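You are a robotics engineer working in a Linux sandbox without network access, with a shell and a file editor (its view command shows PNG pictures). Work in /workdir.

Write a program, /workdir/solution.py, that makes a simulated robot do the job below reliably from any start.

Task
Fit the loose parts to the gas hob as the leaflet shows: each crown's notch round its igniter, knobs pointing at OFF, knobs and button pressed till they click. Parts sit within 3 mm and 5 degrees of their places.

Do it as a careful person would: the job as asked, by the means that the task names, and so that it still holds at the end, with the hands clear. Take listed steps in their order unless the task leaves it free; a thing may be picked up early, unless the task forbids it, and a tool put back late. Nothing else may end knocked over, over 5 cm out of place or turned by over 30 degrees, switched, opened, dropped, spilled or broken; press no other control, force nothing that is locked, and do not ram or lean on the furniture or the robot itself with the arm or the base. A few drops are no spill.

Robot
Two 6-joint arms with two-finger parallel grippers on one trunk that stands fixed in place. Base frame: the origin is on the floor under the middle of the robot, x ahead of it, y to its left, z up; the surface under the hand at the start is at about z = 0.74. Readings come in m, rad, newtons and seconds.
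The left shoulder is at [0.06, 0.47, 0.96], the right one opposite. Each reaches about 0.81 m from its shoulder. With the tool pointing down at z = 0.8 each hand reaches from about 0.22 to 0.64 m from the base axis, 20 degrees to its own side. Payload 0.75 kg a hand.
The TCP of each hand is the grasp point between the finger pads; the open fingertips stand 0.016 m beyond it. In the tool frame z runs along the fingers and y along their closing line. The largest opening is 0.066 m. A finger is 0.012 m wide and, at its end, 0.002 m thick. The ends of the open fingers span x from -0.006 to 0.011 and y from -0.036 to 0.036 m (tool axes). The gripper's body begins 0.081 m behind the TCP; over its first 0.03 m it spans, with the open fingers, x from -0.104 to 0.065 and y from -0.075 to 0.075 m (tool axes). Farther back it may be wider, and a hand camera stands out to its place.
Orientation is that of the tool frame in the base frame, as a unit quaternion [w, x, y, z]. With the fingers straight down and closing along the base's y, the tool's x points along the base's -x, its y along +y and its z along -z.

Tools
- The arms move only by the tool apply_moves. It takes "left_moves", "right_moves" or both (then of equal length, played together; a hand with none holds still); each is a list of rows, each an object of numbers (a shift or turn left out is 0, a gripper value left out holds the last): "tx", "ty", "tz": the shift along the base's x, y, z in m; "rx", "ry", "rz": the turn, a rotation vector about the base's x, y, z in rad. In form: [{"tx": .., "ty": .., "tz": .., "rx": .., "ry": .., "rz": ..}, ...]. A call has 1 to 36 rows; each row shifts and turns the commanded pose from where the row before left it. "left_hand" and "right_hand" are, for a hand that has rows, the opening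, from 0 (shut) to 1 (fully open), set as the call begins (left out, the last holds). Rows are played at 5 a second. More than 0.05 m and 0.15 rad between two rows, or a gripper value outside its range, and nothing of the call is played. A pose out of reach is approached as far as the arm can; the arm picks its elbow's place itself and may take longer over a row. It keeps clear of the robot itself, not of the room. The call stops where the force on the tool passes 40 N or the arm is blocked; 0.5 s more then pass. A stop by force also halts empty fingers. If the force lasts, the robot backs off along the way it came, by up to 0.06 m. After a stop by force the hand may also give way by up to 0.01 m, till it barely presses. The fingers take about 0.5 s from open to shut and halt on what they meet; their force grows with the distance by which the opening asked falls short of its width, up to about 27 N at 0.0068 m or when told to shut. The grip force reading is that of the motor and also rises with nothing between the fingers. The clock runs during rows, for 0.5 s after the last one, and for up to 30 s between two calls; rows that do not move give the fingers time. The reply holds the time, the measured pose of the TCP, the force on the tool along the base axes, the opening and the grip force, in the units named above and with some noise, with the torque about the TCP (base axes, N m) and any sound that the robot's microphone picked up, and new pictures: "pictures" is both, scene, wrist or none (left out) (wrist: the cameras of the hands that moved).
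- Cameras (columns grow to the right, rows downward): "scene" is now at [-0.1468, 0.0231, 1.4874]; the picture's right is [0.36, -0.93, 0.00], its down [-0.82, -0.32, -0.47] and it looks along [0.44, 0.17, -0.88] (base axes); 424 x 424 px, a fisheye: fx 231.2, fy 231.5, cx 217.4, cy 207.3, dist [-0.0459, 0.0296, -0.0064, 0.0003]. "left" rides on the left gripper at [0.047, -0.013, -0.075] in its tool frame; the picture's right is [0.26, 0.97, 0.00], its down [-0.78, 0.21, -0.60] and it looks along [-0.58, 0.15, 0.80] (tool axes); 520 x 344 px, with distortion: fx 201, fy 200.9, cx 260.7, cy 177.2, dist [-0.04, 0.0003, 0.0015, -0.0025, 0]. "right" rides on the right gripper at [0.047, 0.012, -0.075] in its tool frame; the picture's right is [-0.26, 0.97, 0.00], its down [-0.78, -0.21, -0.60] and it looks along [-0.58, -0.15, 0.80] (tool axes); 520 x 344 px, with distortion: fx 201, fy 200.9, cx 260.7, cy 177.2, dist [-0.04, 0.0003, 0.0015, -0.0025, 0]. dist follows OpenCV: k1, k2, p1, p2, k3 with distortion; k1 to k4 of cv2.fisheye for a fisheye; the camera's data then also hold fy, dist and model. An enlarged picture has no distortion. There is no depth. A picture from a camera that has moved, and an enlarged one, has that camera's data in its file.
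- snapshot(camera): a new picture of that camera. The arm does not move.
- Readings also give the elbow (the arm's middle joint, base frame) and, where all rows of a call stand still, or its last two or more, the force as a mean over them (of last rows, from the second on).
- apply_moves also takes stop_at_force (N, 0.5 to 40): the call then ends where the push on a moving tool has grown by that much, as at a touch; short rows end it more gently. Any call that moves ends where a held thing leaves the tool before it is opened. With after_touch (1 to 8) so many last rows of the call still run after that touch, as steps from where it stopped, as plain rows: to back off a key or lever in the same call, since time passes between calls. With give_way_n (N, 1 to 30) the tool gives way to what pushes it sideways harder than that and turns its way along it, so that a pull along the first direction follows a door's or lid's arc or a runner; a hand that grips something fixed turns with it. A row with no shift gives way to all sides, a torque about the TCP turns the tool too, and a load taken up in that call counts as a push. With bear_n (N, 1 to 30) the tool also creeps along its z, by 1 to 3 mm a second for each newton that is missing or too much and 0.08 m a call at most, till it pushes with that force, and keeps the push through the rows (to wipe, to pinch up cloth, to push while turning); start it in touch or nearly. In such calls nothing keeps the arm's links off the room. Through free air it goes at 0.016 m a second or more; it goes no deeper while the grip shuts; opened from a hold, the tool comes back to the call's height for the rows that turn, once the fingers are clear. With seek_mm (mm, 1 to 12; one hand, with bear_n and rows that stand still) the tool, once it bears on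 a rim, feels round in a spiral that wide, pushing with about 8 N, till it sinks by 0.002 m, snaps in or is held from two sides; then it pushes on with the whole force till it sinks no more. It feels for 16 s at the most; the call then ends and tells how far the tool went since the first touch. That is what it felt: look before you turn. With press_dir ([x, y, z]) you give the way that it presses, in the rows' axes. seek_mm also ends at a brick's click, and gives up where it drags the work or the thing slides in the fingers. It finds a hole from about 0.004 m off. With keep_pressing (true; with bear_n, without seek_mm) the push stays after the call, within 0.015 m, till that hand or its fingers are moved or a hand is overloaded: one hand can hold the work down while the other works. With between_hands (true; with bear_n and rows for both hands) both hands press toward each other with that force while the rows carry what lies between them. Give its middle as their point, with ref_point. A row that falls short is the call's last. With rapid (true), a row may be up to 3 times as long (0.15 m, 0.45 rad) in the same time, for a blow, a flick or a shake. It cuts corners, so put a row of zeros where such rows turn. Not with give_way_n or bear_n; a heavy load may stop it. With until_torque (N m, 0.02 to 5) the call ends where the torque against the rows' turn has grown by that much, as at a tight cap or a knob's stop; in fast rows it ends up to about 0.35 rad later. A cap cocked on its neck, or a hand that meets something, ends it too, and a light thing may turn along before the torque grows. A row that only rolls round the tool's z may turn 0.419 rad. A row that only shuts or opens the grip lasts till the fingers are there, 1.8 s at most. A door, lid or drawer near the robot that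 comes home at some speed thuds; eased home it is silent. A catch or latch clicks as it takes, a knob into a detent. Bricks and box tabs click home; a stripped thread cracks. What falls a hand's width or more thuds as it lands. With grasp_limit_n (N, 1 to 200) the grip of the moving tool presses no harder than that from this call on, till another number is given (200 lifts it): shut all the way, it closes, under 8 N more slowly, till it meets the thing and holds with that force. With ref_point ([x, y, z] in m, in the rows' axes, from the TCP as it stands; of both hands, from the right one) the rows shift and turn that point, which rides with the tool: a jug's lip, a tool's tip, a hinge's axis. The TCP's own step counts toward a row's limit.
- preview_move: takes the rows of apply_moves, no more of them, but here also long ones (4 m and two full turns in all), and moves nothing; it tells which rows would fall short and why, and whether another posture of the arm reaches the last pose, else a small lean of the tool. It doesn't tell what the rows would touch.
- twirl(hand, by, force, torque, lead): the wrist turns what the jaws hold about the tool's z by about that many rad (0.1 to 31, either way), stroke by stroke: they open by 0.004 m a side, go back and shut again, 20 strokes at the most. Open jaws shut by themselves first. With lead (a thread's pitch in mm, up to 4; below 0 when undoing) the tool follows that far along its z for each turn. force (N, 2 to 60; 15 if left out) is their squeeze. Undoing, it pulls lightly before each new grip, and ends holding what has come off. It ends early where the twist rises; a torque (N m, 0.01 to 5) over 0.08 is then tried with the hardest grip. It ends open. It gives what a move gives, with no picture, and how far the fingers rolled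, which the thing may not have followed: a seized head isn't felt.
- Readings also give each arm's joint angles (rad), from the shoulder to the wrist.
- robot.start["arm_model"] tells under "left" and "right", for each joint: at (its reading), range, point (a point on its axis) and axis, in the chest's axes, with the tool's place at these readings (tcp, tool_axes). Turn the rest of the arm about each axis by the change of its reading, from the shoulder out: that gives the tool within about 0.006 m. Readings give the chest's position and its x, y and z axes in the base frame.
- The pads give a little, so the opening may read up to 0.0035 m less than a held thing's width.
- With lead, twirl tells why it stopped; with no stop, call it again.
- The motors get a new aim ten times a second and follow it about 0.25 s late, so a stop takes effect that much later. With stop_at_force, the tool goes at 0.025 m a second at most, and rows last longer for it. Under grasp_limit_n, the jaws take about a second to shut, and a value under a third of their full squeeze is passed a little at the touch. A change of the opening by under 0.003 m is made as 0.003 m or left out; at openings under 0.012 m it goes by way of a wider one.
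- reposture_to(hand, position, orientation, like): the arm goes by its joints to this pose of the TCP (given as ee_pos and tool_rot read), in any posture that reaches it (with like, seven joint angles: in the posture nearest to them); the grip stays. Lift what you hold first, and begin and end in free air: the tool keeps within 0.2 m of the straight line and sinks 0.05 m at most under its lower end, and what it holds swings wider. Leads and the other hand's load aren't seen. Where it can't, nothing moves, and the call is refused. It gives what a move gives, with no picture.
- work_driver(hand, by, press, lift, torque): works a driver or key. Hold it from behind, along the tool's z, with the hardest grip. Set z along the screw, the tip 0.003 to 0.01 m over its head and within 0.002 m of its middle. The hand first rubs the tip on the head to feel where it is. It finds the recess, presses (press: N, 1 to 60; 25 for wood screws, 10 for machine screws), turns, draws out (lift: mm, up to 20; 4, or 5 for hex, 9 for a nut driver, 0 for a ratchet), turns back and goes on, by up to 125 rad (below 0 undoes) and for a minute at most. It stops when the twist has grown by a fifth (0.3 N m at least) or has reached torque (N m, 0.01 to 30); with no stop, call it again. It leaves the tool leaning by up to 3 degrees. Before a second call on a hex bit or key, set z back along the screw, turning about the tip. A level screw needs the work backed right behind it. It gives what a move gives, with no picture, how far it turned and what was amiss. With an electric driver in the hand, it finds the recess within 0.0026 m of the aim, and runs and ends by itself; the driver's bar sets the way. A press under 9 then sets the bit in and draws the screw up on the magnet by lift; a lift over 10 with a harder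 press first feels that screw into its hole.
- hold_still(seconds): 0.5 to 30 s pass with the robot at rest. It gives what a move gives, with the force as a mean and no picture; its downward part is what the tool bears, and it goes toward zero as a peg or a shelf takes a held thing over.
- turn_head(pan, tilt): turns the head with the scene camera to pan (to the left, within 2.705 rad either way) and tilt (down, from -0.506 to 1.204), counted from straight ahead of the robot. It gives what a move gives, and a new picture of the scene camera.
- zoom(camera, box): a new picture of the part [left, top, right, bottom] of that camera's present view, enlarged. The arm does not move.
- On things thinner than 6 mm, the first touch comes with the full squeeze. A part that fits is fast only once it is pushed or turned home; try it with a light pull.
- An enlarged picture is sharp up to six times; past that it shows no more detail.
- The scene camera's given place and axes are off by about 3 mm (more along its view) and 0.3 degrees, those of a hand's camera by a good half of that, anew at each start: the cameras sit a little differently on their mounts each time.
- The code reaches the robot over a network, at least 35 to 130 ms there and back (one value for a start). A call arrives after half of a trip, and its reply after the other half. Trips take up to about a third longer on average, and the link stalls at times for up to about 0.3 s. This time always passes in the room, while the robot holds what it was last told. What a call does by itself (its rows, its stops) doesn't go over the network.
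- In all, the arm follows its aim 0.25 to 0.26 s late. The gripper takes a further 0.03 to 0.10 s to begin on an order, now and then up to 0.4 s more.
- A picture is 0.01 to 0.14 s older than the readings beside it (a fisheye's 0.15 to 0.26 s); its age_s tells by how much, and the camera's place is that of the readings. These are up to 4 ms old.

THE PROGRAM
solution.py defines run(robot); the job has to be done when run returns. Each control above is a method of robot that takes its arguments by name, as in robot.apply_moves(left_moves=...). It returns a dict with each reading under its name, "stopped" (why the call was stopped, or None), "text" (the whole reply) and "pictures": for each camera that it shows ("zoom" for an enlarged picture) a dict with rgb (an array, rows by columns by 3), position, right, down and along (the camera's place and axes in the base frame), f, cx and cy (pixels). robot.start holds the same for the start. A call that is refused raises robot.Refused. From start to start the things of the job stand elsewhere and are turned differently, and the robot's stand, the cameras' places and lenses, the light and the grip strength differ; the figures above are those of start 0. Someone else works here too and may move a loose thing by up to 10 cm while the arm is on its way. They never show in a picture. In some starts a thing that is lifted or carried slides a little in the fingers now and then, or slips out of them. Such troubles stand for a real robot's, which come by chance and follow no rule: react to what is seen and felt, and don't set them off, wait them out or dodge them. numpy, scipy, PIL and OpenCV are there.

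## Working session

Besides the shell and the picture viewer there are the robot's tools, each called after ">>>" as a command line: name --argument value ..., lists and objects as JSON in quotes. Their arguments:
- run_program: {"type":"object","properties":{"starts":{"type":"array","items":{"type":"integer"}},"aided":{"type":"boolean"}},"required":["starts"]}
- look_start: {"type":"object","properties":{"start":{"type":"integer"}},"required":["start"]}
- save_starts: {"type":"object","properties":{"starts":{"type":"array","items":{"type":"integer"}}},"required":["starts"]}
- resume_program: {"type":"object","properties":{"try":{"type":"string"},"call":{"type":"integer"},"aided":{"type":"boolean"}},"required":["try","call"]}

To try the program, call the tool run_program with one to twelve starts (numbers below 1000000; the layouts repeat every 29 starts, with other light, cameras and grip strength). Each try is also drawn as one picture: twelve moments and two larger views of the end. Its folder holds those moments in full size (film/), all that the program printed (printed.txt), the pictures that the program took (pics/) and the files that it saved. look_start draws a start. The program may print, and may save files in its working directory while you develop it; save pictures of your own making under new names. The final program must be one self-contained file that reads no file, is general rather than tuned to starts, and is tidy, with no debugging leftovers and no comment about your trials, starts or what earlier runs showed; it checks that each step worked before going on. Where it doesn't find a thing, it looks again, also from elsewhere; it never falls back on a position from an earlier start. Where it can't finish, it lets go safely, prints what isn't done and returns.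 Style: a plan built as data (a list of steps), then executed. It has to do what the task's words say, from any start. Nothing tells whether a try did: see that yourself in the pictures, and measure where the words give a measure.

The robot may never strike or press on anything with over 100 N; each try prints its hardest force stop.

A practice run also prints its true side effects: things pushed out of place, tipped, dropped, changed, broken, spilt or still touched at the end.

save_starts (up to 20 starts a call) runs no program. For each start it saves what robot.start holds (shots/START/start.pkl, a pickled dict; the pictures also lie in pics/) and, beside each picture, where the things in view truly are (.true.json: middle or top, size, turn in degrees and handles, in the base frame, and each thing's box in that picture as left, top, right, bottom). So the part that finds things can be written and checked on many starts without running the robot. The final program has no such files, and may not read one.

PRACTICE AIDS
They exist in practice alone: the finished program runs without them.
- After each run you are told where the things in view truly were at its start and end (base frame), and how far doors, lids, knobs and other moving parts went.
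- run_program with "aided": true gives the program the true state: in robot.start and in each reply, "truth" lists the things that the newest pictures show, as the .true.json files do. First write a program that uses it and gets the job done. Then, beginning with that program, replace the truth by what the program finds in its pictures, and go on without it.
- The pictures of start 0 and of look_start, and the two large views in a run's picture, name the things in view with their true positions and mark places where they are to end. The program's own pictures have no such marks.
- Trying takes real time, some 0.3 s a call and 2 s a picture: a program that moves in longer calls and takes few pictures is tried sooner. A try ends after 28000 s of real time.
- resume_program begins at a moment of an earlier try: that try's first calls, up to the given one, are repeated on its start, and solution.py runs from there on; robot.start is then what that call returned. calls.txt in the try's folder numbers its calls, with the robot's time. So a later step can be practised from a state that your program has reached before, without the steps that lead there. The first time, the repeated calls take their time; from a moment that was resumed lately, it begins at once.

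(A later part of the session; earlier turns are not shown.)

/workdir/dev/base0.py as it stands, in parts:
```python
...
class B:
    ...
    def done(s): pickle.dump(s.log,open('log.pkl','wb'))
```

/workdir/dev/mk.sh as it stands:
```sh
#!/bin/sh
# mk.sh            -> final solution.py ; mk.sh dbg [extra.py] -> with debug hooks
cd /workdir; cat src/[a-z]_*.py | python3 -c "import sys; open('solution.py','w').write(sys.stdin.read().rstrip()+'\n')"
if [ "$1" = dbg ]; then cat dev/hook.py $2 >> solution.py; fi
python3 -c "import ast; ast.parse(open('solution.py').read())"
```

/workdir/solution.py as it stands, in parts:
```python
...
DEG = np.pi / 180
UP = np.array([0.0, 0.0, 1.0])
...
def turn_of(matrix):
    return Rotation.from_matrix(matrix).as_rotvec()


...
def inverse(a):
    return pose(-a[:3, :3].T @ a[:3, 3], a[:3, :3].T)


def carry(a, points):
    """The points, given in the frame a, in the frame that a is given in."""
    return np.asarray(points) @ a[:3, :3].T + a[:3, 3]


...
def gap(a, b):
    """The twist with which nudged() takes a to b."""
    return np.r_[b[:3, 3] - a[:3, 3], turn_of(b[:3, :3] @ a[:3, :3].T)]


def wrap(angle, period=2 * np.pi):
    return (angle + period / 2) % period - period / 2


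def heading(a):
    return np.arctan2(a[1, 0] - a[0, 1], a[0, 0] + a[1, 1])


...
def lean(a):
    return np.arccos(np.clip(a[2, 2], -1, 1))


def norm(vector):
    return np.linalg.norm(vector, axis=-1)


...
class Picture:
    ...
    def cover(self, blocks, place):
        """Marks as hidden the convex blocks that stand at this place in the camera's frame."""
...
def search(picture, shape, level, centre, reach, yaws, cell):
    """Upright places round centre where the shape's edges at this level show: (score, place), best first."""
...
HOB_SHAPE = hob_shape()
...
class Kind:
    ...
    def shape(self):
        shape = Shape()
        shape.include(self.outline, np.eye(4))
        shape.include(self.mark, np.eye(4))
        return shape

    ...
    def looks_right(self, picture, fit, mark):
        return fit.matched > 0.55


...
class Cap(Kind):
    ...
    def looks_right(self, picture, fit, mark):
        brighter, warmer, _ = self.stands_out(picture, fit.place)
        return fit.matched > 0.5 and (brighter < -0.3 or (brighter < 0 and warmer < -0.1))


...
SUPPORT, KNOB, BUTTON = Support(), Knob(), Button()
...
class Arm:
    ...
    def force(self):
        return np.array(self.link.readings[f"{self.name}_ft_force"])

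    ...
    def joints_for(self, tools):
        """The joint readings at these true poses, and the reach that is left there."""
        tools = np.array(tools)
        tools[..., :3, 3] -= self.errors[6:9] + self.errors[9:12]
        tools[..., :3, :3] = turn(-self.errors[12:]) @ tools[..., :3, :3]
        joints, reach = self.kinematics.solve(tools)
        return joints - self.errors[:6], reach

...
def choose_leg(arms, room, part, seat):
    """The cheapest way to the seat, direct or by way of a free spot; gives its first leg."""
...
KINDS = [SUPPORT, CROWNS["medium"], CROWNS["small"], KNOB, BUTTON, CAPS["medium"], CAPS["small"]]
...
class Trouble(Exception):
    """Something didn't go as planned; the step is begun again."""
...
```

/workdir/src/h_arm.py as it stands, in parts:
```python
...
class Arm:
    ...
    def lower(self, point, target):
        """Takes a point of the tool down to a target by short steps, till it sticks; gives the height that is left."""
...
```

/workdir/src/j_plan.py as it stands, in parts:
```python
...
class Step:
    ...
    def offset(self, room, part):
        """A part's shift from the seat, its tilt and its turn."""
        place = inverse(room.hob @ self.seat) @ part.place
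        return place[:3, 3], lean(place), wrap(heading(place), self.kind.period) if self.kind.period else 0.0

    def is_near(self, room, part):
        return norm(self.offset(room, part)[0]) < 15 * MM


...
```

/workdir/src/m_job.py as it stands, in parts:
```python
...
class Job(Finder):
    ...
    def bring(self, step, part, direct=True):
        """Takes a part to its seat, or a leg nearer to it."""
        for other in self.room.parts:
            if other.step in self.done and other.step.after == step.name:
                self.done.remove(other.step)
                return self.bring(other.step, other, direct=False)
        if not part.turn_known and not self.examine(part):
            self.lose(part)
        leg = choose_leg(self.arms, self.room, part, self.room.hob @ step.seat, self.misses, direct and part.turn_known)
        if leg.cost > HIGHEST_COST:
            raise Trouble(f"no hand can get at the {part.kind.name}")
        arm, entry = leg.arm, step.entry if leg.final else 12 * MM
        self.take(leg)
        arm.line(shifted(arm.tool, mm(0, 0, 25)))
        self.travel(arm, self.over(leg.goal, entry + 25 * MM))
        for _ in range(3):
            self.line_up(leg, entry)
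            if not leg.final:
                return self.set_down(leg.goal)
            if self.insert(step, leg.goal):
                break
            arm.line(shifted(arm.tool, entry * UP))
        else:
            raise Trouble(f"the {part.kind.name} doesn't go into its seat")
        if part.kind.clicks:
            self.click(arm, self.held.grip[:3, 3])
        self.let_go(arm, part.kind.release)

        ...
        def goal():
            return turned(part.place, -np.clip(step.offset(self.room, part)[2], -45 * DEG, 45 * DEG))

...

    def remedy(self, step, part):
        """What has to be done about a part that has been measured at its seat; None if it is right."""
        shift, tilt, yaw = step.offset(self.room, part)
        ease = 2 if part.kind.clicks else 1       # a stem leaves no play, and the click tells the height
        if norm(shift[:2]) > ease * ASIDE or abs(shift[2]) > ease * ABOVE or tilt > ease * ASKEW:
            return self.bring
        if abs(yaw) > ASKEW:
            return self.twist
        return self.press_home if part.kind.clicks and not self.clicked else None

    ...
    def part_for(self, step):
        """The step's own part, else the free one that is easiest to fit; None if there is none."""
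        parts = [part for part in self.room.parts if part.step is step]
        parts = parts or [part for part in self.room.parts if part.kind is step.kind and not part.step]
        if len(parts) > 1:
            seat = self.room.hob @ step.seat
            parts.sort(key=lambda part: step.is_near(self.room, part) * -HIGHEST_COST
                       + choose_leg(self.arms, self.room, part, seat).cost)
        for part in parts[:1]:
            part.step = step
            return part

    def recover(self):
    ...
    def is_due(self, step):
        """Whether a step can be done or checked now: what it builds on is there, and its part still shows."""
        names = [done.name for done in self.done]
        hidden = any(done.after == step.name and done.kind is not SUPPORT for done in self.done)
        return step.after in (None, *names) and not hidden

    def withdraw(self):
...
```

```bash
cd /workdir; python3 - <<'EOF'
def sub(f,a,b):
    s=open(f).read(); assert s.count(a)==1,(f,a,s.count(a)); open(f,'w').write(s.replace(a,b))
f='src/m_job.py'
sub(f,'''        for other in self.room.parts:
            if other.step in self.done and other.step.after == step.name:
                self.done.remove(other.step)
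                return self.bring(other.step, other, direct=False)
''','''        for cover in self.covers(step):
            self.done.discard(cover.step)
            return self.bring(cover.step, cover, direct=False)
''')
sub(f,'''    def remedy(self, step, part):''','''    def covers(self, step):
        """The parts that have been put over a step's own."""
        return [part for part in self.room.parts
                if part.step and part.step.after == step.name and part.step.is_near(self.room, part)]

    def remedy(self, step, part):''')
sub(f,'''        names = [done.name for done in self.done]
        hidden = any(done.after == step.name and done.kind is not SUPPORT for done in self.done)
        return step.after in (None, *names) and not hidden
''','''        hidden = any(cover.kind is not SUPPORT for cover in self.covers(step))
        return not hidden and step.after in (None, *(done.name for done in self.done))
''')
sub(f,'''        parts = [part for part in self.room.parts if part.step is step]
        parts = parts or [part for part in self.room.parts if part.kind is step.kind and not part.step]
        if len(parts) > 1:
            seat = self.room.hob @ step.seat
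            parts.sort(key=lambda part: step.is_near(self.room, part) * -HIGHEST_COST
                       + choose_leg(self.arms, self.room, part, seat).cost)
        for part in parts[:1]:
            part.step = step
            return part
''','''        def effort(part):
            if part.step or step.is_near(self.room, part):
                return 0
            return 1 + choose_leg(self.arms, self.room, part, self.room.hob @ step.seat).cost

        own = [part for part in self.room.parts if part.step is step]
        free = [part for part in self.room.parts if part.kind is step.kind and not part.step]
        part = min(own or free, key=effort, default=None)
        if part:
            part.step = step
        return part
''')
EOF
cat > dev/hook.py <<'EOF'

# ---- debug hooks (never part of the final program)
import pickle, time, functools, traceback
np.set_printoptions(precision=4, suppress=True, linewidth=200)
_log = open('log.txt', 'w'); _st = dict(n=0, calls=0, pic=0, t0=time.time(), job=None, depth=0, truth=[], thob=None)
def LOG(*a): print('%4d' % _st['calls'], ' ' * _st['depth'], *a, file=_log, flush=True)
def md(g): return '[' + ' '.join('%.1f' % v for v in np.asarray(g) * [1e3, 1e3, 1e3, 57.3, 57.3, 57.3][:len(g)]) + ']'
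def _dump(p):
    d = {k: v for k, v in p.__dict__.items() if k not in ('rgb', '_blurred', 'hidden')}; d['hidden'] = np.packbits(p.hidden); return d
def _wrap(owner, name, after=None, before=None):
    f = getattr(owner, name) if not isinstance(owner, dict) else owner.get(name)
    if f is None: return
    def g(*a, **k):
        pre = before(*a, **k) if before else None
        _st['depth'] += 1
        try: r = f(*a, **k)
        except Trouble:
            _st['insettle'] = _st['inpart'] = _st['inspot'] = False; raise
        finally: _st['depth'] -= 1
        if after: after(r, pre, *a, **k)
        return r
    if isinstance(owner, dict): owner[name] = g
    else: setattr(owner, name, g)
def _note_truth(r):
    t = r.get('truth')
    if t is None: return
    if isinstance(t, dict): t = t.get('things', [x for v in t.values() if isinstance(v, list) for x in v])
    _st['truth'] = t
    for x in t:
        if x['name'] == 'gas hob' and _st['thob'] is None: _st['thob'] = np.array(x['centre'])
def _call(r, pre, self, name, **k):
    _st['calls'] += 1
    if r.get('stopped'): LOG('STOPPED', name, r['stopped'])
    for line in r.get('text', '').split('\n'):
        if any(w in line.lower() for w in ('heard', 'short')): LOG('TEXT', line[:220])
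    if name in ('zoom', 'snapshot', 'turn_head'): _note_truth(r)
_wrap(Link, 'call', _call)
_TN = {'small crown': ('small burner crown', -90), 'medium crown': ('medium burner crown', -90), 'small cap': ('small burner cap', 0), 'medium cap': ('medium burner cap', 0), 'pan support': ('pan support', 45), 'knob': ('hob knob', 90), 'spark button': ('spark button cap', 0)}
def _vs(job, part):
    """believed middle (hob frame, z absolute) and its error against the truth"""
    rel = inverse(job.room.hob) @ part.place; mid = carry(rel, part.kind.height / 2 * UP); mid[2] += job.room.hob[2, 3]
    s = 'at %s yaw %.1f tilt %.1f' % (md(mid), heading(rel) / DEG, lean(rel) / DEG)
    name, off = _TN[part.kind.name]
    T = [t for t in _st['truth'] if t['name'] == name]
    if not T or _st['thob'] is None: return s
    P = [np.array(t['centre']) - _st['thob'] * [1, 1, 0] for t in T]; k = np.argmin(norm(np.array(P) - mid)); t = T[k]
    dy = wrap(heading(rel) - (t['yaw'] + off) * DEG, part.kind.period) / DEG if part.kind.period else 0
    return s + ' TRUE %s yaw %.0f tilt %.0f ERR %s %.1f' % (md(P[k]), wrap((t['yaw'] + off) * DEG) / DEG, t['tilt'], md(mid - P[k]), dy)
def _pic(r, pre, self, camera, box=None):
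    r.number = _st['calls']; r.name = camera if box is None else 'zoom'
_wrap(Link, 'picture', _pic)
_fits = open('fits.pkl', 'wb')
def _sname(shape):
    if shape is HOB_SHAPE: return 'hob'
    for k in KINDS:
        if shape is k.shape or shape is k.outline: return k.name
    return 'other'
def _rec(pics, shape, fit, e, c, note=''):
    if not hasattr(pics[0], 'number'): return
    pickle.dump(dict(pics=[_dump(p) for p in pics], shape=_sname(shape), rows=shape.rows if _sname(shape) == 'other' else None, solids=shape.solids, place=fit.place, e=e, c=c, matched=fit.matched, count=fit.count, note=note, call=_st['calls'], truth=_st['truth']), _fits); _fits.flush()
    R = np.kron(np.eye(2), pics[0].camera[:3, :3])
    LOG('fit', pics[0].number, _sname(shape), 'm%.2f n%.0f' % (fit.matched, fit.count), md(R @ gap(e, fit.place)), note)
def _fs(r, pre, pics, shape, e, c, *a, **k):
    if not _st.get('inpart'): _rec(pics, shape, r, e, c)
_wrap(globals(), 'fit_shape', _fs)
_wrap(globals(), 'marked_turn', lambda r, *a: _st.update(mark=r[1]))
def _fp0(*a, **k): _st['inpart'] = True; _st['mark'] = 0
def _fp(r, pre, pic, kind, e, c, *a, **k):
    _st['inpart'] = False
    if not _st.get('inspot') or kind.looks_right(pic, *r): _rec([pic], kind.shape, r[0], e, c, 'mark %.2f' % _st['mark'] + ' spot' * bool(_st.get('inspot')))
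_wrap(globals(), 'fit_part', _fp, _fp0)
_wrap(globals(), 'spot', lambda *a, **k: _st.update(inspot=False), lambda *a, **k: _st.update(inspot=True))
def _mv(r, pre, self, tool, *a, **k):
    LOG('settle' if isinstance(r, bool) else 'line', r if isinstance(r, bool) else '', md(gap(tool, self.tool)), 'F', self.force.round(0), 'n', _st['calls'] - pre) if (isinstance(r, bool) or not _st.get('insettle')) else None
    if isinstance(r, bool): _st['insettle'] = False
def _se0(*a, **k): _st['insettle'] = True; return _st['calls']
_wrap(Arm, 'settle', _mv, _se0); _wrap(Arm, 'line', _mv, lambda *a, **k: _st['calls'])
_wrap(Arm, 'grip', lambda r, pre, self, o, **k: LOG('grip %.1f -> %.1f' % (o * 1e3, self.opening * 1e3), md(gap(pre, self.tool))), lambda self, *a, **k: self.tool)
_wrap(Arm, 'push', lambda r, pre, self, p, f: LOG('push', f, md(gap(pre, self.tool)), self.force.round(0)), lambda self, *a, **k: self.tool)
_wrap(Arm, 'feel_for_hole', lambda r, pre, self: LOG('SEEK', md(gap(pre, self.tool)), self.force.round(0)), lambda self, *a, **k: self.tool)
def _rel(job, p): return md(np.r_[(inverse(job.room.hob) @ p)[:3, 3], turn_of(p[:3, :3])])
_wrap(Job, 'cross', lambda r, pre, self, arm, goal, *a, **k: LOG('cross', arm.name, goal[:3, 3].round(3), 'miss', md(gap(goal, arm.tool))))
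def _leg(self, leg, *a):
    t = leg.part.place @ leg.grasp
    LOG('LEG', leg.arm.name, leg.part.kind.name, 'from', _rel(self, leg.part.place), 'to', _rel(self, leg.goal), 'final' if leg.final else 'relay', 'cost %.1f tilt %.0f' % (leg.cost, np.arccos(-t[2, 2]) / DEG), 'q', leg.arm.joints_for(t)[0].round(2))
_wrap(Job, 'approach', None, _leg)
_wrap(Job, 'do', lambda r, pre, self, step: LOG('END', step.name, step in self.done, '%.0fs' % (time.time() - _st['t0'])), lambda self, step: LOG('STEP', step.name))
def _prep(r, pre, self):
    LOG('HOB', self.room.hob[:3, 3], '%.2f' % (heading(self.room.hob) / DEG), _st['thob'], 'leaflet', _rel(self, self.room.leaflet), [(a.errors[:9].round(3), round(a.mount_matched, 2)) for a in self.arms])
    for p in self.room.parts: LOG('part', p.kind.name, _rel(self, p.place), p.turn_known)
_wrap(Job, 'survey', _prep, lambda self: _note_truth(self.link.robot.start))
def _in0(*a, **k): _st['insettle'] = True
def _steer(r, pre, self, point, target, **k):
    _st['insettle'] = False
    LOG('steer', md(carry(self.tool, point) - target), 'dz %.1f' % (1e3 * (target[2] - pre)), 'F', self.force.round(0))
_wrap(Arm, 'steer', _steer, lambda self, point, *a, **k: (_in0(), carry(self.tool, point)[2])[1])
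_wrap(Job, 'measure', lambda r, pre, self, arm, part, *a, **k: LOG('MEASURE', part.kind.name, r, part.turn_known, _vs(self, part)))
_wrap(Job, 'measure_held', lambda r, pre, self: LOG('HELD', self.held.part.kind.name, 'slid', md(gap(pre, self.held.grip)), _vs(self, self.held.part)), lambda self: self.held.grip)
_wrap(Job, 'insert', lambda r, pre, self, step, goal: LOG('INSERTED', step.name, r, md(gap(goal, self.held.part.place))))
_wrap(Job, 'remedy', lambda r, pre, self, step, part: LOG('CHECK', step.name, 'REMEDY' if r else 'ok', md(np.r_[step.offset(self.room, part)[0], step.offset(self.room, part)[1:]]), _vs(self, part).partition('TRUE')[2]))
for _n in ('twist', 'press_home', 'put_aside', 'find'): _wrap(Job, _n, None, lambda *a, _n=_n, **k: LOG('ACT', _n))
_wrap(Job, 'adopt', lambda r, pre, self, s, **k: LOG('ADOPT', len(s), 'sightings ->', [(p.kind.name, _rel(self, p.place)) for p in self.room.parts if p not in pre] if not k else len(self.room.parts)), lambda self, *a, **k: list(self.room.parts))
_Tr = Trouble.__init__
def _tr(self, *a): _Tr(self, *a); LOG('TROUBLE', *a)
Trouble.__init__ = _tr
_run = run
def run(robot):
    try: _run(robot)
    except Exception: LOG('CRASH', traceback.format_exc()); raise
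    LOG('FINISHED %.0fs' % (time.time() - _st['t0']), 'clock', robot.hold_still(seconds=0.5)['clock'])
EOF
cat > dev/sum.py <<'EOF'
"""sum.py RUNPREFIX [pattern] -> notable lines of each log"""
import sys,glob,re
pat=sys.argv[2] if len(sys.argv)>2 else 'TROUBLE|STOPPED|ACT (twist|press|put)|REMEDY|END.*False|CRASH|FINISHED|INSERTED.*False|SEEK|thud|pop'
for f in sorted(glob.glob(f'/workdir/runs/{sys.argv[1]}*/log.txt')):
    print('==',f.split('/')[-2]); step=''
    for l in open(f):
        if ' STEP ' in l: step=l.split('STEP')[1].strip()
        if re.search(pat,l): print(f'{step[:14]:14s}',re.sub(' +',' ',l.strip())[:int(sys.argv[3]) if len(sys.argv)>3 else 130])
EOF
cat dev/t16.py | head -40; dev/mk.sh dbg; python3 -m pyflakes solution.py 2>&1 | head
```

```text
exec(open('dev/lib.py').read()); import json
KN={'medium burner crown':CROWNS['medium'],'small burner crown':CROWNS['small'],'medium burner cap':CAPS['medium'],'small burner cap':CAPS['small'],'hob knob':KNOB,'spark button cap':BUTTON,'pan support':SUPPORT}
OFF={'crown':-90,'knob':90,'support':45}
class R: pass
def world(s):
    T=[]
    for c in ('scene','left','right'): T+=[t for t in json.load(open(f'shots/{s}/pics/000_{c}.true.json'))['things'] if all(t['centre']!=u['centre'] for u in T)]
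    h=[t['centre'] for t in T if t['name']=='gas hob'][0]; room=Room(pose([*h[:2],.783]),(h[0]+.24,h[1]-.22,h[1]+.25))
    for t in T:
        if t['name'] in KN: room.parts.append(Part(KN[t['name']],pose([*t['centre'][:2],.74],about_z((t['yaw']+OFF.get(t['name'].split()[-1],0))*DEG)),True))
    r=R(); r.start=load(f'shots/{s}/start.pkl'); l=Link(r); return room,[Arm(l,n) for n in('left','right')]
STEPS=[(CROWNS[b.size],pose(b.centre,about_z(np.pi))) for b in BURNERS]+[(CAPS[b.size],pose(b.centre+mm(0,0,16.5))) for b in BURNERS]+[(SUPPORT,pose(b.centre,about_z(np.pi/4))) for b in BURNERS]+[(KNOB,pose(c+mm(0,0,3))) for c in SPINDLES.values()]+[(BUTTON,pose(SPARK_STEM+mm(0,0,3)))]
if __name__=='__main__':
  for s in map(int,sys.argv[1:]):
    room,arms=world(s); out=[]; t=time.time()
    for kind,seat in STEPS:
        seat=room.hob@seat; o=''
        for i in range(4):
            L=[p for p in room.parts if p.kind is kind and not p.step]
            if not L: o='---'; break
            leg=min((choose_leg(arms,room,p,seat) for p in L),key=lambda l:l.cost); p=leg.part
            o+='%s%.0f:%.1f%s>'%(leg.arm.name[0],np.arcsin((leg.grasp[:3,:3]@[1,0,0])[2])/-DEG+0.01,leg.cost,'P' if not leg.final and leg.goal[2,3]>.76 else ''); p.place=leg.goal
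            if leg.final: p.step=True; break
        out.append(o[:-1])
    print(s,room.hob[:2,3],' '.join(out),'%.0fs'%(time.time()-t),flush=True)
python3.13: No module named pyflakes
```

>>> run_program --starts '[1,3,4,5,6,7,8,10]' --aided true

```text
start 1: the program ran to its end; ended at 2611 s after 1878 calls; force stops 0; side effects: none; picture: runs/017_start1/film.png
truly, at the start (base frame, m): medium burner crown middle [0.521, -0.085, 0.751], turned -103.0 degrees; medium burner cap middle [0.446, -0.358, 0.746], turned -8.0 degrees; pan support middle [0.33, 0.611, 0.763], turned -71.0 degrees; medium burner crown middle [0.303, -0.095, 0.751], turned -159.0 degrees; medium burner cap middle [0.57, -0.255, 0.746], turned -98.0 degrees; pan support middle [0.603, 0.611, 0.763], turned -128.0 degrees; small burner crown middle [0.41, -0.093, 0.751], turned -89.0 degrees; small burner cap middle [0.661, -0.302, 0.746], turned 70.0 degrees; pan support middle [0.423, 0.816, 0.763], turned 93.0 degrees; hob knob middle [0.293, -0.192, 0.752], turned -31.0 degrees; hob knob middle [0.404, -0.175, 0.752], turned 64.0 degrees; hob knob middle [0.485, -0.17, 0.752], turned 91.0 degrees; spark button cap middle [0.363, -0.227, 0.748], turned 14.0 degrees; gas hob middle [0.44, 0.25, 0.773], turned -90.0 degrees
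truly, at the end (base frame, m): medium burner crown middle [0.528, 0.115, 0.798], turned -96.0 degrees; medium burner cap middle [0.529, 0.395, 0.81], turned 83.0 degrees; pan support middle [0.528, 0.394, 0.809], turned -180.0 degrees; medium burner crown middle [0.529, 0.395, 0.798], turned -87.0 degrees; medium burner cap middle [0.528, 0.115, 0.81], turned -52.0 degrees; pan support middle [0.529, 0.115, 0.809], turned -180.0 degrees; small burner crown middle [0.352, 0.309, 0.798], turned -90.0 degrees; small burner cap middle [0.352, 0.309, 0.81], turned 116.0 degrees; pan support middle [0.352, 0.309, 0.809], turned 0.0 degrees; hob knob middle [0.302, 0.055, 0.801], turned -94.0 degrees; hob knob middle [0.302, 0.11, 0.801], turned -91.0 degrees; hob knob middle [0.302, 0.165, 0.801], turned -89.0 degrees; spark button cap middle [0.385, 0.055, 0.797], turned -65.0 degrees; gas hob middle [0.44, 0.25, 0.773], turned -90.0 degrees
solution.py:1965: RuntimeWarning: invalid value encountered in arccos
  LOG('LEG', leg.arm.name, leg.part.kind.name, 'from', _rel(self, leg.part.place), 'to', _rel(self, leg.goal), 'final' if leg.final else 'relay', 'cost %.1f tilt %.0f' % (leg.cost, np.arccos(-t[2, 2]) / DEG), 'q', leg.arm.joints_for(t)[0].round(2))
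Not done: right knob (the knob lies otherwise than planned for)

start 3: the program ran to its end; ended at 2214 s after 1679 calls; force stops 0; side effects: none; picture: runs/017_start3/film.png
truly, at the start (base frame, m): medium burner crown middle [0.592, 0.098, 0.751], turned 164.0 degrees; medium burner cap middle [0.404, -0.025, 0.746], turned -2.0 degrees; pan support middle [0.341, 0.758, 0.763], turned -91.0 degrees; medium burner crown middle [0.287, 0.088, 0.751], turned -146.0 degrees; medium burner cap middle [0.573, -0.08, 0.746], turned -176.0 degrees; pan support middle [0.627, 0.753, 0.763], turned -113.0 degrees; small burner crown middle [0.489, 0.066, 0.751], turned -95.0 degrees; small burner cap middle [0.324, -0.022, 0.746], turned -75.0 degrees; pan support middle [0.45, 0.979, 0.763], turned -172.0 degrees; hob knob middle [0.296, -0.131, 0.752], turned 44.0 degrees; hob knob middle [0.402, -0.131, 0.752], turned -125.0 degrees; hob knob middle [0.487, -0.017, 0.752], turned -145.0 degrees; spark button cap middle [0.52, -0.183, 0.748], turned 50.0 degrees; gas hob middle [0.44, 0.4, 0.773], turned -90.0 degrees; gas hob leaflet middle [0.765, 0.283, 0.873], turned -89.0 degrees
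truly, at the end (base frame, m): medium burner crown middle [0.527, 0.266, 0.798], turned -90.0 degrees; medium burner cap middle [0.527, 0.547, 0.81], turned 12.0 degrees; pan support middle [0.352, 0.459, 0.809], turned 180.0 degrees; medium burner crown middle [0.527, 0.546, 0.798], turned -90.0 degrees; medium burner cap middle [0.526, 0.266, 0.81], turned -91.0 degrees; pan support middle [0.528, 0.264, 0.809], turned 180.0 degrees; small burner crown middle [0.351, 0.46, 0.798], turned -86.0 degrees; small burner cap middle [0.351, 0.46, 0.81], turned -75.0 degrees; pan support middle [0.527, 0.544, 0.809], turned 90.0 degrees; hob knob middle [0.301, 0.26, 0.801], turned -91.0 degrees; hob knob middle [0.301, 0.205, 0.801], turned -90.0 degrees; hob knob middle [0.301, 0.315, 0.801], turned -92.0 degrees; spark button cap middle [0.384, 0.205, 0.797], turned 92.0 degrees; gas hob middle [0.439, 0.4, 0.773], turned -90.0 degrees
solution.py:1965: RuntimeWarning: invalid value encountered in arccos
  LOG('LEG', leg.arm.name, leg.part.kind.name, 'from', _rel(self, leg.part.place), 'to', _rel(self, leg.goal), 'final' if leg.final else 'relay', 'cost %.1f tilt %.0f' % (leg.cost, np.arccos(-t[2, 2]) / DEG), 'q', leg.arm.joints_for(t)[0].round(2))

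start 4: the program ran to its end; ended at 7323 s after 5802 calls; force stops 52, the hardest at 64 N; side effects: gh button on the floor; picture: runs/017_start4/film.png
truly, at the start (base frame, m): medium burner crown middle [0.697, -0.176, 0.751], turned 15.0 degrees; medium burner cap middle [0.559, -0.311, 0.746], turned -43.0 degrees; pan support middle [0.387, 0.503, 0.763], turned -93.0 degrees; medium burner crown middle [0.456, -0.187, 0.751], turned -168.0 degrees; medium burner cap middle [0.701, -0.3, 0.746], turned -12.0 degrees; pan support middle [0.608, 0.503, 0.763], turned -113.0 degrees; small burner crown middle [0.556, -0.161, 0.751], turned -169.0 degrees; small burner cap middle [0.39, -0.455, 0.746], turned -4.0 degrees; pan support middle [0.57, 0.712, 0.763], turned -91.0 degrees; hob knob middle [0.358, -0.327, 0.752], turned -172.0 degrees; hob knob middle [0.367, -0.192, 0.752], turned -126.0 degrees; hob knob middle [0.468, -0.295, 0.752], turned -138.0 degrees; spark button cap middle [0.632, -0.403, 0.748], turned -131.0 degrees; gas hob middle [0.49, 0.15, 0.773], turned -90.0 degrees
truly, at the end (base frame, m): medium burner crown middle [0.565, 0.018, 0.798], turned -92.0 degrees; pan support middle [0.481, 0.175, 0.813], turned -45.0 degrees; medium burner cap middle [0.565, 0.019, 0.81], turned 52.0 degrees; pan support middle [0.551, 0.282, 0.809], turned -170.0 degrees; small burner crown middle [0.397, 0.219, 0.798], turned -93.0 degrees; small burner cap middle [0.433, 0.107, 0.796], turned 107.0 degrees; pan support middle [0.568, 0.018, 0.809], turned -92.0 degrees; hob knob middle [0.323, 0.132, 0.798], turned 151.0 degrees; hob knob middle [0.366, 0.021, 0.803], turned -68.0 degrees; hob knob middle [0.36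, 0.058, 0.8], turned -96.0 degrees; gas hob middle [0.483, 0.156, 0.773], turned -92.0 degrees
Not done: front cap (no small cap was found)
Not done: rear left cap (no hand can get at the medium cap)
Not done: rear right cap (no medium cap was found)
Not done: front pan support (not seen to be right)
Not done: rear left pan support (not seen to be right)
Not done: right knob (no knob was found)
Not done: middle knob (no knob was found)
Not done: left knob (the knob doesn't lie in the fingers as it should)
Not done: spark button (no spark button was found)

start 5: the program ran to its end; ended at 1789 s after 1350 calls; force stops 0; side effects: none; picture: runs/017_start5/film.png
truly, at the start (base frame, m): medium burner crown middle [0.592, 0.087, 0.751], turned -56.0 degrees; medium burner cap middle [0.419, -0.02, 0.746], turned -178.0 degrees; pan support middle [0.348, 0.756, 0.763], turned -88.0 degrees; medium burner crown middle [0.312, 0.091, 0.751], turned 48.0 degrees; medium burner cap middle [0.569, -0.124, 0.746], turned 92.0 degrees; pan support middle [0.542, 0.785, 0.763], turned -126.0 degrees; small burner crown middle [0.446, 0.065, 0.751], turned -74.0 degrees; small burner cap middle [0.479, -0.238, 0.746], turned 145.0 degrees; pan support middle [0.421, 1.001, 0.763], turned 119.0 degrees; hob knob middle [0.283, -0.131, 0.752], turned -130.0 degrees; hob knob middle [0.313, -0.201, 0.752], turned 104.0 degrees; hob knob middle [0.444, -0.16, 0.752], turned -81.0 degrees; spark button cap middle [0.313, -0.015, 0.748], turned 180.0 degrees; gas hob middle [0.44, 0.4, 0.773], turned -90.0 degrees
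truly, at the end (base frame, m): medium burner crown middle [0.527, 0.266, 0.798], turned -83.0 degrees; medium burner cap middle [0.527, 0.265, 0.81], turned -87.0 degrees; pan support middle [0.352, 0.46, 0.809], turned 180.0 degrees; medium burner crown middle [0.529, 0.546, 0.798], turned -90.0 degrees; medium burner cap middle [0.529, 0.546, 0.81], turned -118.0 degrees; pan support middle [0.528, 0.546, 0.809], turned -90.0 degrees; small burner crown middle [0.352, 0.461, 0.798], turned -90.0 degrees; small burner cap middle [0.353, 0.461, 0.81], turned 84.0 degrees; pan support middle [0.527, 0.266, 0.809], turned 0.0 degrees; hob knob middle [0.301, 0.206, 0.801], turned -92.0 degrees; hob knob middle [0.301, 0.316, 0.801], turned -90.0 degrees; hob knob middle [0.301, 0.261, 0.801], turned -93.0 degrees; spark button cap middle [0.384, 0.206, 0.797], turned -104.0 degrees; gas hob middle [0.439, 0.401, 0.773], turned -90.0 degrees
solution.py:1965: RuntimeWarning: invalid value encountered in arccos
  LOG('LEG', leg.arm.name, leg.part.kind.name, 'from', _rel(self, leg.part.place), 'to', _rel(self, leg.goal), 'final' if leg.final else 'relay', 'cost %.1f tilt %.0f' % (leg.cost, np.arccos(-t[2, 2]) / DEG), 'q', leg.arm.joints_for(t)[0].round(2))

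start 6: the program ran to its end; ended at 2350 s after 1758 calls; force stops 0; side effects: none; picture: runs/017_start6/film.png
truly, at the start (base frame, m): medium burner crown middle [0.67, 0.136, 0.751], turned -46.0 degrees; medium burner cap middle [0.587, -0.127, 0.746], turned 65.0 degrees; pan support middle [0.291, 0.744, 0.763], turned -94.0 degrees; medium burner crown middle [0.302, 0.067, 0.751], turned -2.0 degrees; medium burner cap middle [0.411, -0.053, 0.746], turned 10.0 degrees; pan support middle [0.541, 0.766, 0.763], turned -97.0 degrees; small burner crown middle [0.435, 0.073, 0.751], turned -152.0 degrees; small burner cap middle [0.234, -0.099, 0.746], turned 123.0 degrees; pan support middle [0.349, 0.915, 0.763], turned 174.0 degrees; hob knob middle [0.409, -0.196, 0.752], turned 30.0 degrees; hob knob middle [0.263, -0.008, 0.752], turned -90.0 degrees; hob knob middle [0.564, 0.016, 0.752], turned 128.0 degrees; spark button cap middle [0.25, -0.16, 0.748], turned 23.0 degrees; gas hob middle [0.39, 0.4, 0.773], turned -90.0 degrees
truly, at the end (base frame, m): medium burner crown middle [0.478, 0.265, 0.798], turned -93.0 degrees; medium burner cap middle [0.477, 0.264, 0.81], turned 123.0 degrees; pan support middle [0.301, 0.459, 0.809], turned -180.0 degrees; medium burner crown middle [0.478, 0.544, 0.798], turned -90.0 degrees; medium burner cap middle [0.478, 0.544, 0.81], turned 70.0 degrees; pan support middle [0.478, 0.264, 0.809], turned 180.0 degrees; small burner crown middle [0.303, 0.46, 0.798], turned -90.0 degrees; small burner cap middle [0.303, 0.459, 0.81], turned 93.0 degrees; pan support middle [0.479, 0.546, 0.809], turned 180.0 degrees; hob knob middle [0.252, 0.26, 0.801], turned -90.0 degrees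; hob knob middle [0.252, 0.205, 0.801], turned -91.0 degrees; hob knob middle [0.252, 0.315, 0.801], turned -84.0 degrees; spark button cap middle [0.335, 0.205, 0.797], turned -66.0 degrees; gas hob middle [0.39, 0.4, 0.773], turned -90.0 degrees
solution.py:1965: RuntimeWarning: invalid value encountered in arccos
  LOG('LEG', leg.arm.name, leg.part.kind.name, 'from', _rel(self, leg.part.place), 'to', _rel(self, leg.goal), 'final' if leg.final else 'relay', 'cost %.1f tilt %.0f' % (leg.cost, np.arccos(-t[2, 2]) / DEG), 'q', leg.arm.joints_for(t)[0].round(2))
Not done: left knob (not seen to be right)

start 7: the program ran to its end; ended at 1224 s after 809 calls; force stops 1, the hardest at 40 N; side effects: none; picture: runs/017_start7/film.png
truly, at the start (base frame, m): medium burner crown middle [0.612, -0.088, 0.751], turned 161.0 degrees; medium burner cap middle [0.487, -0.209, 0.746], turned 95.0 degrees; pan support middle [0.386, 0.594, 0.763], turned -92.0 degrees; medium burner crown middle [0.324, -0.083, 0.751], turned 105.0 degrees; medium burner cap middle [0.336, -0.265, 0.746], turned 77.0 degrees; small burner crown middle [0.447, -0.061, 0.751], turned -87.0 degrees; small burner cap middle [0.542, -0.343, 0.746], turned -10.0 degrees; pan support middle [0.428, 0.803, 0.763], turned -8.0 degrees; hob knob middle [0.389, -0.18, 0.752], turned 157.0 degrees; hob knob middle [0.415, -0.255, 0.752], turned -120.0 degrees; hob knob middle [0.394, -0.383, 0.752], turned 36.0 degrees; spark button cap middle [0.593, -0.285, 0.748], turned -87.0 degrees; gas hob middle [0.49, 0.25, 0.773], turned -90.0 degrees
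truly, at the end (base frame, m): medium burner crown middle [0.578, 0.116, 0.798], turned -90.0 degrees; medium burner cap middle [0.578, 0.395, 0.81], turned -175.0 degrees; pan support middle [0.402, 0.311, 0.809], turned -180.0 degrees; medium burner crown middle [0.578, 0.395, 0.798], turned -89.0 degrees; medium burner cap middle [0.578, 0.116, 0.81], turned 140.0 degrees; pan support middle [0.577, 0.114, 0.809], turned 180.0 degrees; small burner crown middle [0.403, 0.311, 0.798], turned -91.0 degrees; small burner cap middle [0.403, 0.311, 0.81], turned 126.0 degrees; pan support middle [0.578, 0.394, 0.809], turned -90.0 degrees; hob knob middle [0.352, 0.055, 0.801], turned -91.0 degrees; hob knob middle [0.352, 0.11, 0.801], turned -92.0 degrees; hob knob middle [0.352, 0.165, 0.801], turned -90.0 degrees; spark button cap middle [0.435, 0.055, 0.797], turned -56.0 degrees

start 8: the program ran to its end; ended at 1299 s after 944 calls; force stops 0; side effects: none; picture: runs/017_start8/film.png
truly, at the start (base frame, m): medium burner crown middle [0.577, -0.031, 0.751], turned -36.0 degrees; medium burner cap middle [0.482, -0.131, 0.746], turned 178.0 degrees; pan support middle [0.369, 0.687, 0.763], turned 162.0 degrees; medium burner crown middle [0.361, -0.073, 0.751], turned 23.0 degrees; medium burner cap middle [0.617, -0.133, 0.746], turned 100.0 degrees; pan support middle [0.604, 0.656, 0.763], turned -108.0 degrees; small burner crown middle [0.468, -0.013, 0.751], turned -50.0 degrees; small burner cap middle [0.347, -0.311, 0.746], turned -120.0 degrees; pan support middle [0.541, 0.898, 0.763], turned -142.0 degrees; hob knob middle [0.344, -0.195, 0.752], turned -23.0 degrees; hob knob middle [0.5, -0.233, 0.752],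 turned -139.0 degrees; hob knob middle [0.633, -0.298, 0.752], turned -21.0 degrees; spark button cap middle [0.281, -0.139, 0.748], turned 179.0 degrees; gas hob middle [0.49, 0.3, 0.773], turned -90.0 degrees
truly, at the end (base frame, m): medium burner crown middle [0.579, 0.164, 0.798], turned -92.0 degrees; medium burner cap middle [0.577, 0.445, 0.81], turned -63.0 degrees; pan support middle [0.403, 0.359, 0.809], turned 90.0 degrees; medium burner cap middle [0.579, 0.164, 0.81], turned -157.0 degrees; pan support middle [0.58, 0.443, 0.809], turned 180.0 degrees; small burner crown middle [0.403, 0.358, 0.798], turned -91.0 degrees; small burner cap middle [0.404, 0.359, 0.81], turned -167.0 degrees; pan support middle [0.579, 0.163, 0.809], turned 90.0 degrees; hob knob middle [0.352, 0.159, 0.801], turned -90.0 degrees; hob knob middle [0.352, 0.104, 0.801], turned -91.0 degrees; hob knob middle [0.352, 0.214, 0.801], turned -88.0 degrees; spark button cap middle [0.435, 0.104, 0.797], turned -164.0 degrees; gas hob middle [0.49, 0.299, 0.773], turned -90.0 degrees

start 10: the program ran to its end; ended at 3571 s after 2203 calls; force stops 1, the hardest at 42 N; side effects: none; picture: runs/017_start10/film.png
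truly, at the start (base frame, m): medium burner crown middle [0.556, -0.071, 0.751], turned -65.0 degrees; medium burner cap middle [0.67, -0.208, 0.746], turned -118.0 degrees; pan support middle [0.34, 0.617, 0.763], turned -107.0 degrees; medium burner crown middle [0.301, -0.087, 0.751], turned -86.0 degrees; medium burner cap middle [0.466, -0.256, 0.746], turned -96.0 degrees; pan support middle [0.686, 0.585, 0.763], turned -83.0 degrees; small burner crown middle [0.45, -0.082, 0.751], turned -167.0 degrees; small burner cap middle [0.652, -0.35, 0.746], turned -69.0 degrees; pan support middle [0.51, 0.814, 0.763], turned 1.0 degrees; hob knob middle [0.347, -0.339, 0.752], turned 102.0 degrees; hob knob middle [0.289, -0.178, 0.752], turned -147.0 degrees; hob knob middle [0.423, -0.173, 0.752], turned 78.0 degrees; spark button cap middle [0.24, -0.268, 0.748], turned -10.0 degrees; gas hob middle [0.44, 0.25, 0.773], turned -90.0 degrees
truly, at the end (base frame, m): medium burner crown middle [0.529, 0.114, 0.798], turned -90.0 degrees; medium burner cap middle [0.527, 0.396, 0.81], turned 3.0 degrees; pan support middle [0.352, 0.309, 0.809], turned -180.0 degrees; medium burner crown middle [0.528, 0.396, 0.798], turned -90.0 degrees; medium burner cap middle [0.529, 0.114, 0.81], turned -26.0 degrees; pan support middle [0.528, 0.114, 0.809], turned 180.0 degrees; small burner crown middle [0.351, 0.31, 0.798], turned -90.0 degrees; small burner cap middle [0.351, 0.31, 0.81], turned -21.0 degrees; pan support middle [0.529, 0.394, 0.809], turned -90.0 degrees; hob knob middle [0.302, 0.055, 0.801], turned -97.0 degrees; hob knob middle [0.302, 0.11, 0.801], turned -90.0 degrees; hob knob middle [0.302, 0.165, 0.801], turned -91.0 degrees; gas hob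 middle [0.44, 0.25, 0.773], turned -90.0 degrees
solution.py:1965: RuntimeWarning: invalid value encountered in arccos
  LOG('LEG', leg.arm.name, leg.part.kind.name, 'from', _rel(self, leg.part.place), 'to', _rel(self, leg.goal), 'final' if leg.final else 'relay', 'cost %.1f tilt %.0f' % (leg.cost, np.arccos(-t[2, 2]) / DEG), 'q', leg.arm.joints_for(t)[0].round(2))
Not done: right knob (not seen to be right)
Not done: spark button (no spark button was found)
```

```bash
cd /workdir; python3 dev/sum.py 017_start7; python3 dev/sum.py 017_start8;  python3 dev/sum.py 017_start5 | head -70
```

```text
== 017_start7
rear right cro 144 TROUBLE the medium crown lies otherwise than planned for
rear right cro 170 TROUBLE the medium crown lies otherwise than planned for
rear right cro 213 CHECK rear right crown REMEDY [0.3 -0.1 0.2 0.3 -13.4] [88.0 -135.0 798.0] yaw -180 tilt 0 ERR [-0.2 0.1 -1.0] -13.4
rear right pan 513 CHECK rear right pan support REMEDY [-2.4 2.5 0.5 0.0 -0.1] [87.0 -136.0 809.0] yaw -135 tilt 0 ERR [-2.4 1.1 -0.7] -0.1
right knob     546 INSERTED right knob False [-0.2 0.7 11.2 0.3 0.4 0.5]
right knob     565 SEEK [0.9 -1.0 -10.6 0.5 -1.5 -3.8] [ 6. -8. 8.]
right knob     572 STOPPED apply_moves stopped in row 5 (right hand): the force on the tool passed its limit at 40 N (the readings are from after
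left knob      662 TROUBLE the knob lies otherwise than planned for
left knob      690 STOPPED apply_moves stopped in row 3 (left hand): it sank and bears again, or is held from two sides; the commanded pose is no
left knob      691 SEEK [-1.2 1.2 -11.7 0.6 0.0 0.3] [-2. 0. 7.]
spark button   718 TROUBLE the spark button doesn't lie in the fingers as it should
spark button   719 ACT put_aside
rear right pan 791 CHECK rear right pan support REMEDY [-2.3 2.6 0.3 0.1 -0.2] [87.0 -136.0 809.0] yaw -135 tilt 0 ERR [-2.4 1.2 -0.9] -0.2
spark button   808 FINISHED 1466s clock 1223.7
== 017_start8
rear left crow 87 TROUBLE the medium crown isn't where it was
rear right cro 231 SEEK [-1.6 0.6 -6.8 -2.3 -3.1 0.5] [16. -7. 5.]
rear right pan 565 CHECK rear right pan support REMEDY [-2.2 1.2 0.5 0.0 -0.3] [87.0 -137.0 809.0] yaw 135 tilt 0 ERR [-1.4 1.4 -0.7] -0.3
rear right pan 568 CHECK rear right pan support REMEDY [-2.6 -0.6 1.1 0.1 -0.2] [87.0 -137.0 809.0] yaw 135 tilt 0 ERR [-0.5 -0.3 -0.1] -0.2
rear right pan 597 STOPPED apply_moves stopped in row 3 (left hand): it sank and bears again, or is held from two sides; the commanded pose is no
rear right pan 598 SEEK [-0.7 0.6 -4.3 -0.0 0.3 0.1] [-6. 3. 2.]
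left knob      794 TROUBLE the knob doesn't lie in the fingers as it should
left knob      795 ACT put_aside
spark button   943 FINISHED 1565s clock 1298.9
== 017_start5
rear left crow 115 STOPPED apply_moves stopped in row 3 (left hand): it sank and bears again, or is held from two sides; the commanded pose is no
rear left crow 116 SEEK [-2.6 -2.2 -5.5 -0.4 -0.2 0.1] [-1. 0. 8.]
rear left cap  288 SEEK [1.4 0.1 -9.8 -0.0 0.1 -0.0] [-6. -1. 5.]
rear left pan  440 STOPPED apply_moves stopped in row 3 (left hand): it sank and bears again, or is held from two sides; the commanded pose is no
rear left pan  441 SEEK [-3.9 -2.8 -5.0 0.5 -0.6 0.3] [-1. -1. 4.]
rear right pan 456 TROUBLE the pan support isn't where it was
right knob     572 CHECK right knob REMEDY [0.2 0.3 -0.8 0.1 -15.1] [-138.0 -195.0 801.0] yaw -15 tilt 0 ERR [0.2 0.3 -3.2] -0.1
right knob     575 CHECK right knob REMEDY [-0.0 0.1 -1.0 0.6 -15.1] [-138.0 -195.0 801.0] yaw -15 tilt 0 ERR [0.0 0.2 -3.4] -0.1
right knob     575 ACT twist
right knob     591 TEXT heard: pop
right knob     597 CHECK right knob REMEDY [0.4 -0.2 0.5 0.2 -1.5] [-138.0 -195.0 802.0] yaw -1 tilt 0 ERR [0.4 -0.2 -2.9] -0.5
right knob     600 CHECK right knob REMEDY [0.1 -0.6 0.3 0.6 -1.6] [-138.0 -195.0 802.0] yaw -1 tilt 0 ERR [0.2 -0.5 -3.1] -0.6
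right knob     600 ACT press_home
middle knob    695 CHECK middle knob REMEDY [-0.9 0.0 8.0 7.7 -12.8] [-138.0 -140.0 801.0] yaw -16 tilt 0 ERR [-2.5 -0.2 5.5] 3.2
middle knob    698 CHECK middle knob REMEDY [0.4 -2.2 7.2 8.5 -13.5] [-138.0 -140.0 801.0] yaw -16 tilt 0 ERR [-1.2 -1.4 4.7] 2.5
middle knob    714 TEXT heard: pop
middle knob    742 CHECK middle knob REMEDY [-0.1 0.5 -1.2 0.2 -8.4] [-139.0 -139.0 801.0] yaw -8 tilt 0 ERR [0.8 -0.5 -3.6] -0.4
middle knob    745 CHECK middle knob REMEDY [-0.2 0.3 -1.1 0.5 -8.5] [-139.0 -139.0 801.0] yaw -8 tilt 0 ERR [0.8 -0.7 -3.5] -0.5
middle knob    745 ACT twist
middle knob    766 CHECK middle knob REMEDY [-0.0 0.4 -1.1 0.2 -8.3] [-139.0 -139.0 801.0] yaw -8 tilt 0 ERR [0.9 -0.6 -3.5] -0.3
middle knob    769 CHECK middle knob REMEDY [-0.2 0.3 -1.1 0.4 -8.4] [-139.0 -139.0 801.0] yaw -8 tilt 0 ERR [0.8 -0.7 -3.5] -0.4
middle knob    769 ACT twist
middle knob    789 CHECK middle knob REMEDY [-0.0 0.4 -1.1 0.2 -8.3] [-139.0 -139.0 801.0] yaw -8 tilt 0 ERR [0.9 -0.6 -3.5] -0.3
middle knob    792 CHECK middle knob REMEDY [-0.2 0.3 -1.2 0.3 -8.4] [-139.0 -139.0 801.0] yaw -8 tilt 0 ERR [0.8 -0.7 -3.6] -0.4
middle knob    792 ACT twist
middle knob    816 CHECK middle knob REMEDY [-0.0 0.1 -0.8 0.2 -8.3] [-139.0 -139.0 801.0] yaw -8 tilt 0 ERR [0.9 -0.9 -3.2] -0.3
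middle knob    819 CHECK middle knob REMEDY [-0.2 0.2 -1.1 0.5 -8.5] [-139.0 -139.0 801.0] yaw -8 tilt 0 ERR [0.8 -0.7 -3.5] -0.5
middle knob    819 ACT twist
middle knob    840 CHECK middle knob REMEDY [-0.0 0.3 -1.1 0.2 -8.4] [-139.0 -139.0 801.0] yaw -8 tilt 0 ERR [0.9 -0.7 -3.5] -0.4
middle knob    843 CHECK middle knob REMEDY [-0.2 0.2 -1.1 0.4 -8.4] [-139.0 -139.0 801.0] yaw -8 tilt 0 ERR [0.8 -0.7 -3.5] -0.4
middle knob    843 ACT twist
middle knob    864 CHECK middle knob REMEDY [0.1 0.4 -1.1 0.2 -8.3] [-139.0 -139.0 801.0] yaw -8 tilt 0 ERR [1.0 -0.6 -3.5] -0.3
middle knob    867 CHECK middle knob REMEDY [-0.2 0.2 -1.1 0.4 -8.5] [-139.0 -139.0 801.0] yaw -8 tilt 0 ERR [0.8 -0.7 -3.5] -0.5
middle knob    867 ACT twist
middle knob    892 CHECK middle knob REMEDY [0.0 0.1 -1.0 0.2 -8.3] [-139.0 -139.0 801.0] yaw -8 tilt 0 ERR [1.0 -0.9 -3.4] -0.3
middle knob    895 CHECK middle knob REMEDY [-0.2 0.1 -1.0 0.4 -8.4] [-139.0 -139.0 801.0] yaw -8 tilt 0 ERR [0.8 -0.8 -3.4] -0.4
middle knob    895 ACT twist
middle knob    917 CHECK middle knob REMEDY [0.0 0.2 -1.1 0.2 -8.3] [-139.0 -139.0 801.0] yaw -8 tilt 0 ERR [1.0 -0.8 -3.5] -0.3
middle knob    920 CHECK middle knob REMEDY [-0.2 0.2 -1.0 0.3 -8.4] [-139.0 -139.0 801.0] yaw -8 tilt 0 ERR [0.8 -0.8 -3.4] -0.4
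middle knob    920 ACT twist
middle knob    943 CHECK middle knob REMEDY [0.1 0.0 -0.9 0.2 -8.3] [-139.0 -139.0 801.0] yaw -8 tilt 0 ERR [1.0 -0.9 -3.3] -0.3
middle knob    946 CHECK middle knob REMEDY [-0.2 0.1 -1.0 0.3 -8.4] [-139.0 -139.0 801.0] yaw -8 tilt 0 ERR [0.8 -0.8 -3.4] -0.4
middle knob    946 ACT twist
middle knob    972 CHECK middle knob REMEDY [0.0 0.2 -1.0 0.2 -8.3] [-139.0 -139.0 801.0] yaw -8 tilt 0 ERR [1.0 -0.8 -3.4] -0.3
middle knob    975 CHECK middle knob REMEDY [-0.2 0.2 -1.1 0.2 -8.3] [-139.0 -139.0 801.0] yaw -8 tilt 0 ERR [0.8 -0.7 -3.5] -0.3
middle knob    975 ACT twist
middle knob    997 CHECK middle knob REMEDY [0.2 0.0 -0.8 0.2 -8.1] [-139.0 -139.0 801.0] yaw -8 tilt 0 ERR [1.2 -1.0 -3.2] -0.1
middle knob    1000 CHECK middle knob REMEDY [-0.2 0.1 -1.2 0.4 -8.4] [-139.0 -139.0 801.0] yaw -8 tilt 0 ERR [0.8 -0.8 -3.6] -0.4
middle knob    1000 ACT twist
middle knob    1025 CHECK middle knob REMEDY [0.1 0.1 -1.1 0.2 -8.3] [-139.0 -139.0 801.0] yaw -8 tilt 0 ERR [1.0 -0.9 -3.5] -0.3
middle knob    1028 CHECK middle knob REMEDY [-0.3 0.1 -1.3 0.3 -8.4] [-139.0 -139.0 801.0] yaw -8 tilt 0 ERR [0.7 -0.8 -3.7] -0.4
middle knob    1028 ACT twist
middle knob    1052 CHECK middle knob REMEDY [0.1 0.2 -1.1 0.2 -8.3] [-139.0 -139.0 801.0] yaw -8 tilt 0 ERR [1.0 -0.8 -3.5] -0.3
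middle knob    1055 CHECK middle knob REMEDY [-0.2 0.2 -1.0 0.2 -8.3] [-139.0 -139.0 801.0] yaw -8 tilt 0 ERR [0.8 -0.7 -3.4] -0.3
middle knob    1055 ACT twist
middle knob    1078 CHECK middle knob REMEDY [0.0 0.1 -1.0 0.2 -8.3] [-139.0 -139.0 801.0] yaw -8 tilt 0 ERR [1.0 -0.9 -3.4] -0.3
middle knob    1081 CHECK middle knob REMEDY [-0.2 0.2 -1.1 0.5 -8.5] [-139.0 -139.0 801.0] yaw -8 tilt 0 ERR [0.8 -0.7 -3.5] -0.5
middle knob    1081 ACT twist
middle knob    1105 CHECK middle knob REMEDY [0.1 0.1 -1.1 0.2 -8.3] [-139.0 -139.0 801.0] yaw -8 tilt 0 ERR [1.0 -0.9 -3.5] -0.3
middle knob    1108 CHECK middle knob REMEDY [-0.2 0.1 -1.1 0.2 -8.3] [-139.0 -139.0 801.0] yaw -8 tilt 0 ERR [0.8 -0.8 -3.5] -0.3
middle knob    1108 ACT twist
middle knob    1135 CHECK middle knob REMEDY [0.1 -0.0 -0.8 0.2 -8.2] [-139.0 -139.0 801.0] yaw -8 tilt 0 ERR [1.0 -1.0 -3.2] -0.2
middle knob    1138 CHECK middle knob REMEDY [-0.2 0.1 -1.1 0.5 -8.5] [-139.0 -139.0 801.0] yaw -8 tilt 0 ERR [0.8 -0.8 -3.5] -0.5
middle knob    1138 ACT twist
middle knob    1162 CHECK middle knob REMEDY [0.0 0.1 -0.9 0.2 -8.3] [-139.0 -139.0 801.0] yaw -8 tilt 0 ERR [1.0 -0.9 -3.3] -0.3
middle knob    1165 CHECK middle knob REMEDY [-0.2 0.1 -1.1 0.4 -8.4] [-139.0 -139.0 801.0] yaw -8 tilt 0 ERR [0.8 -0.8 -3.5] -0.4
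middle knob    1165 ACT twist
middle knob    1184 TEXT heard: pop
middle knob    1187 END middle knob False 2134s
```

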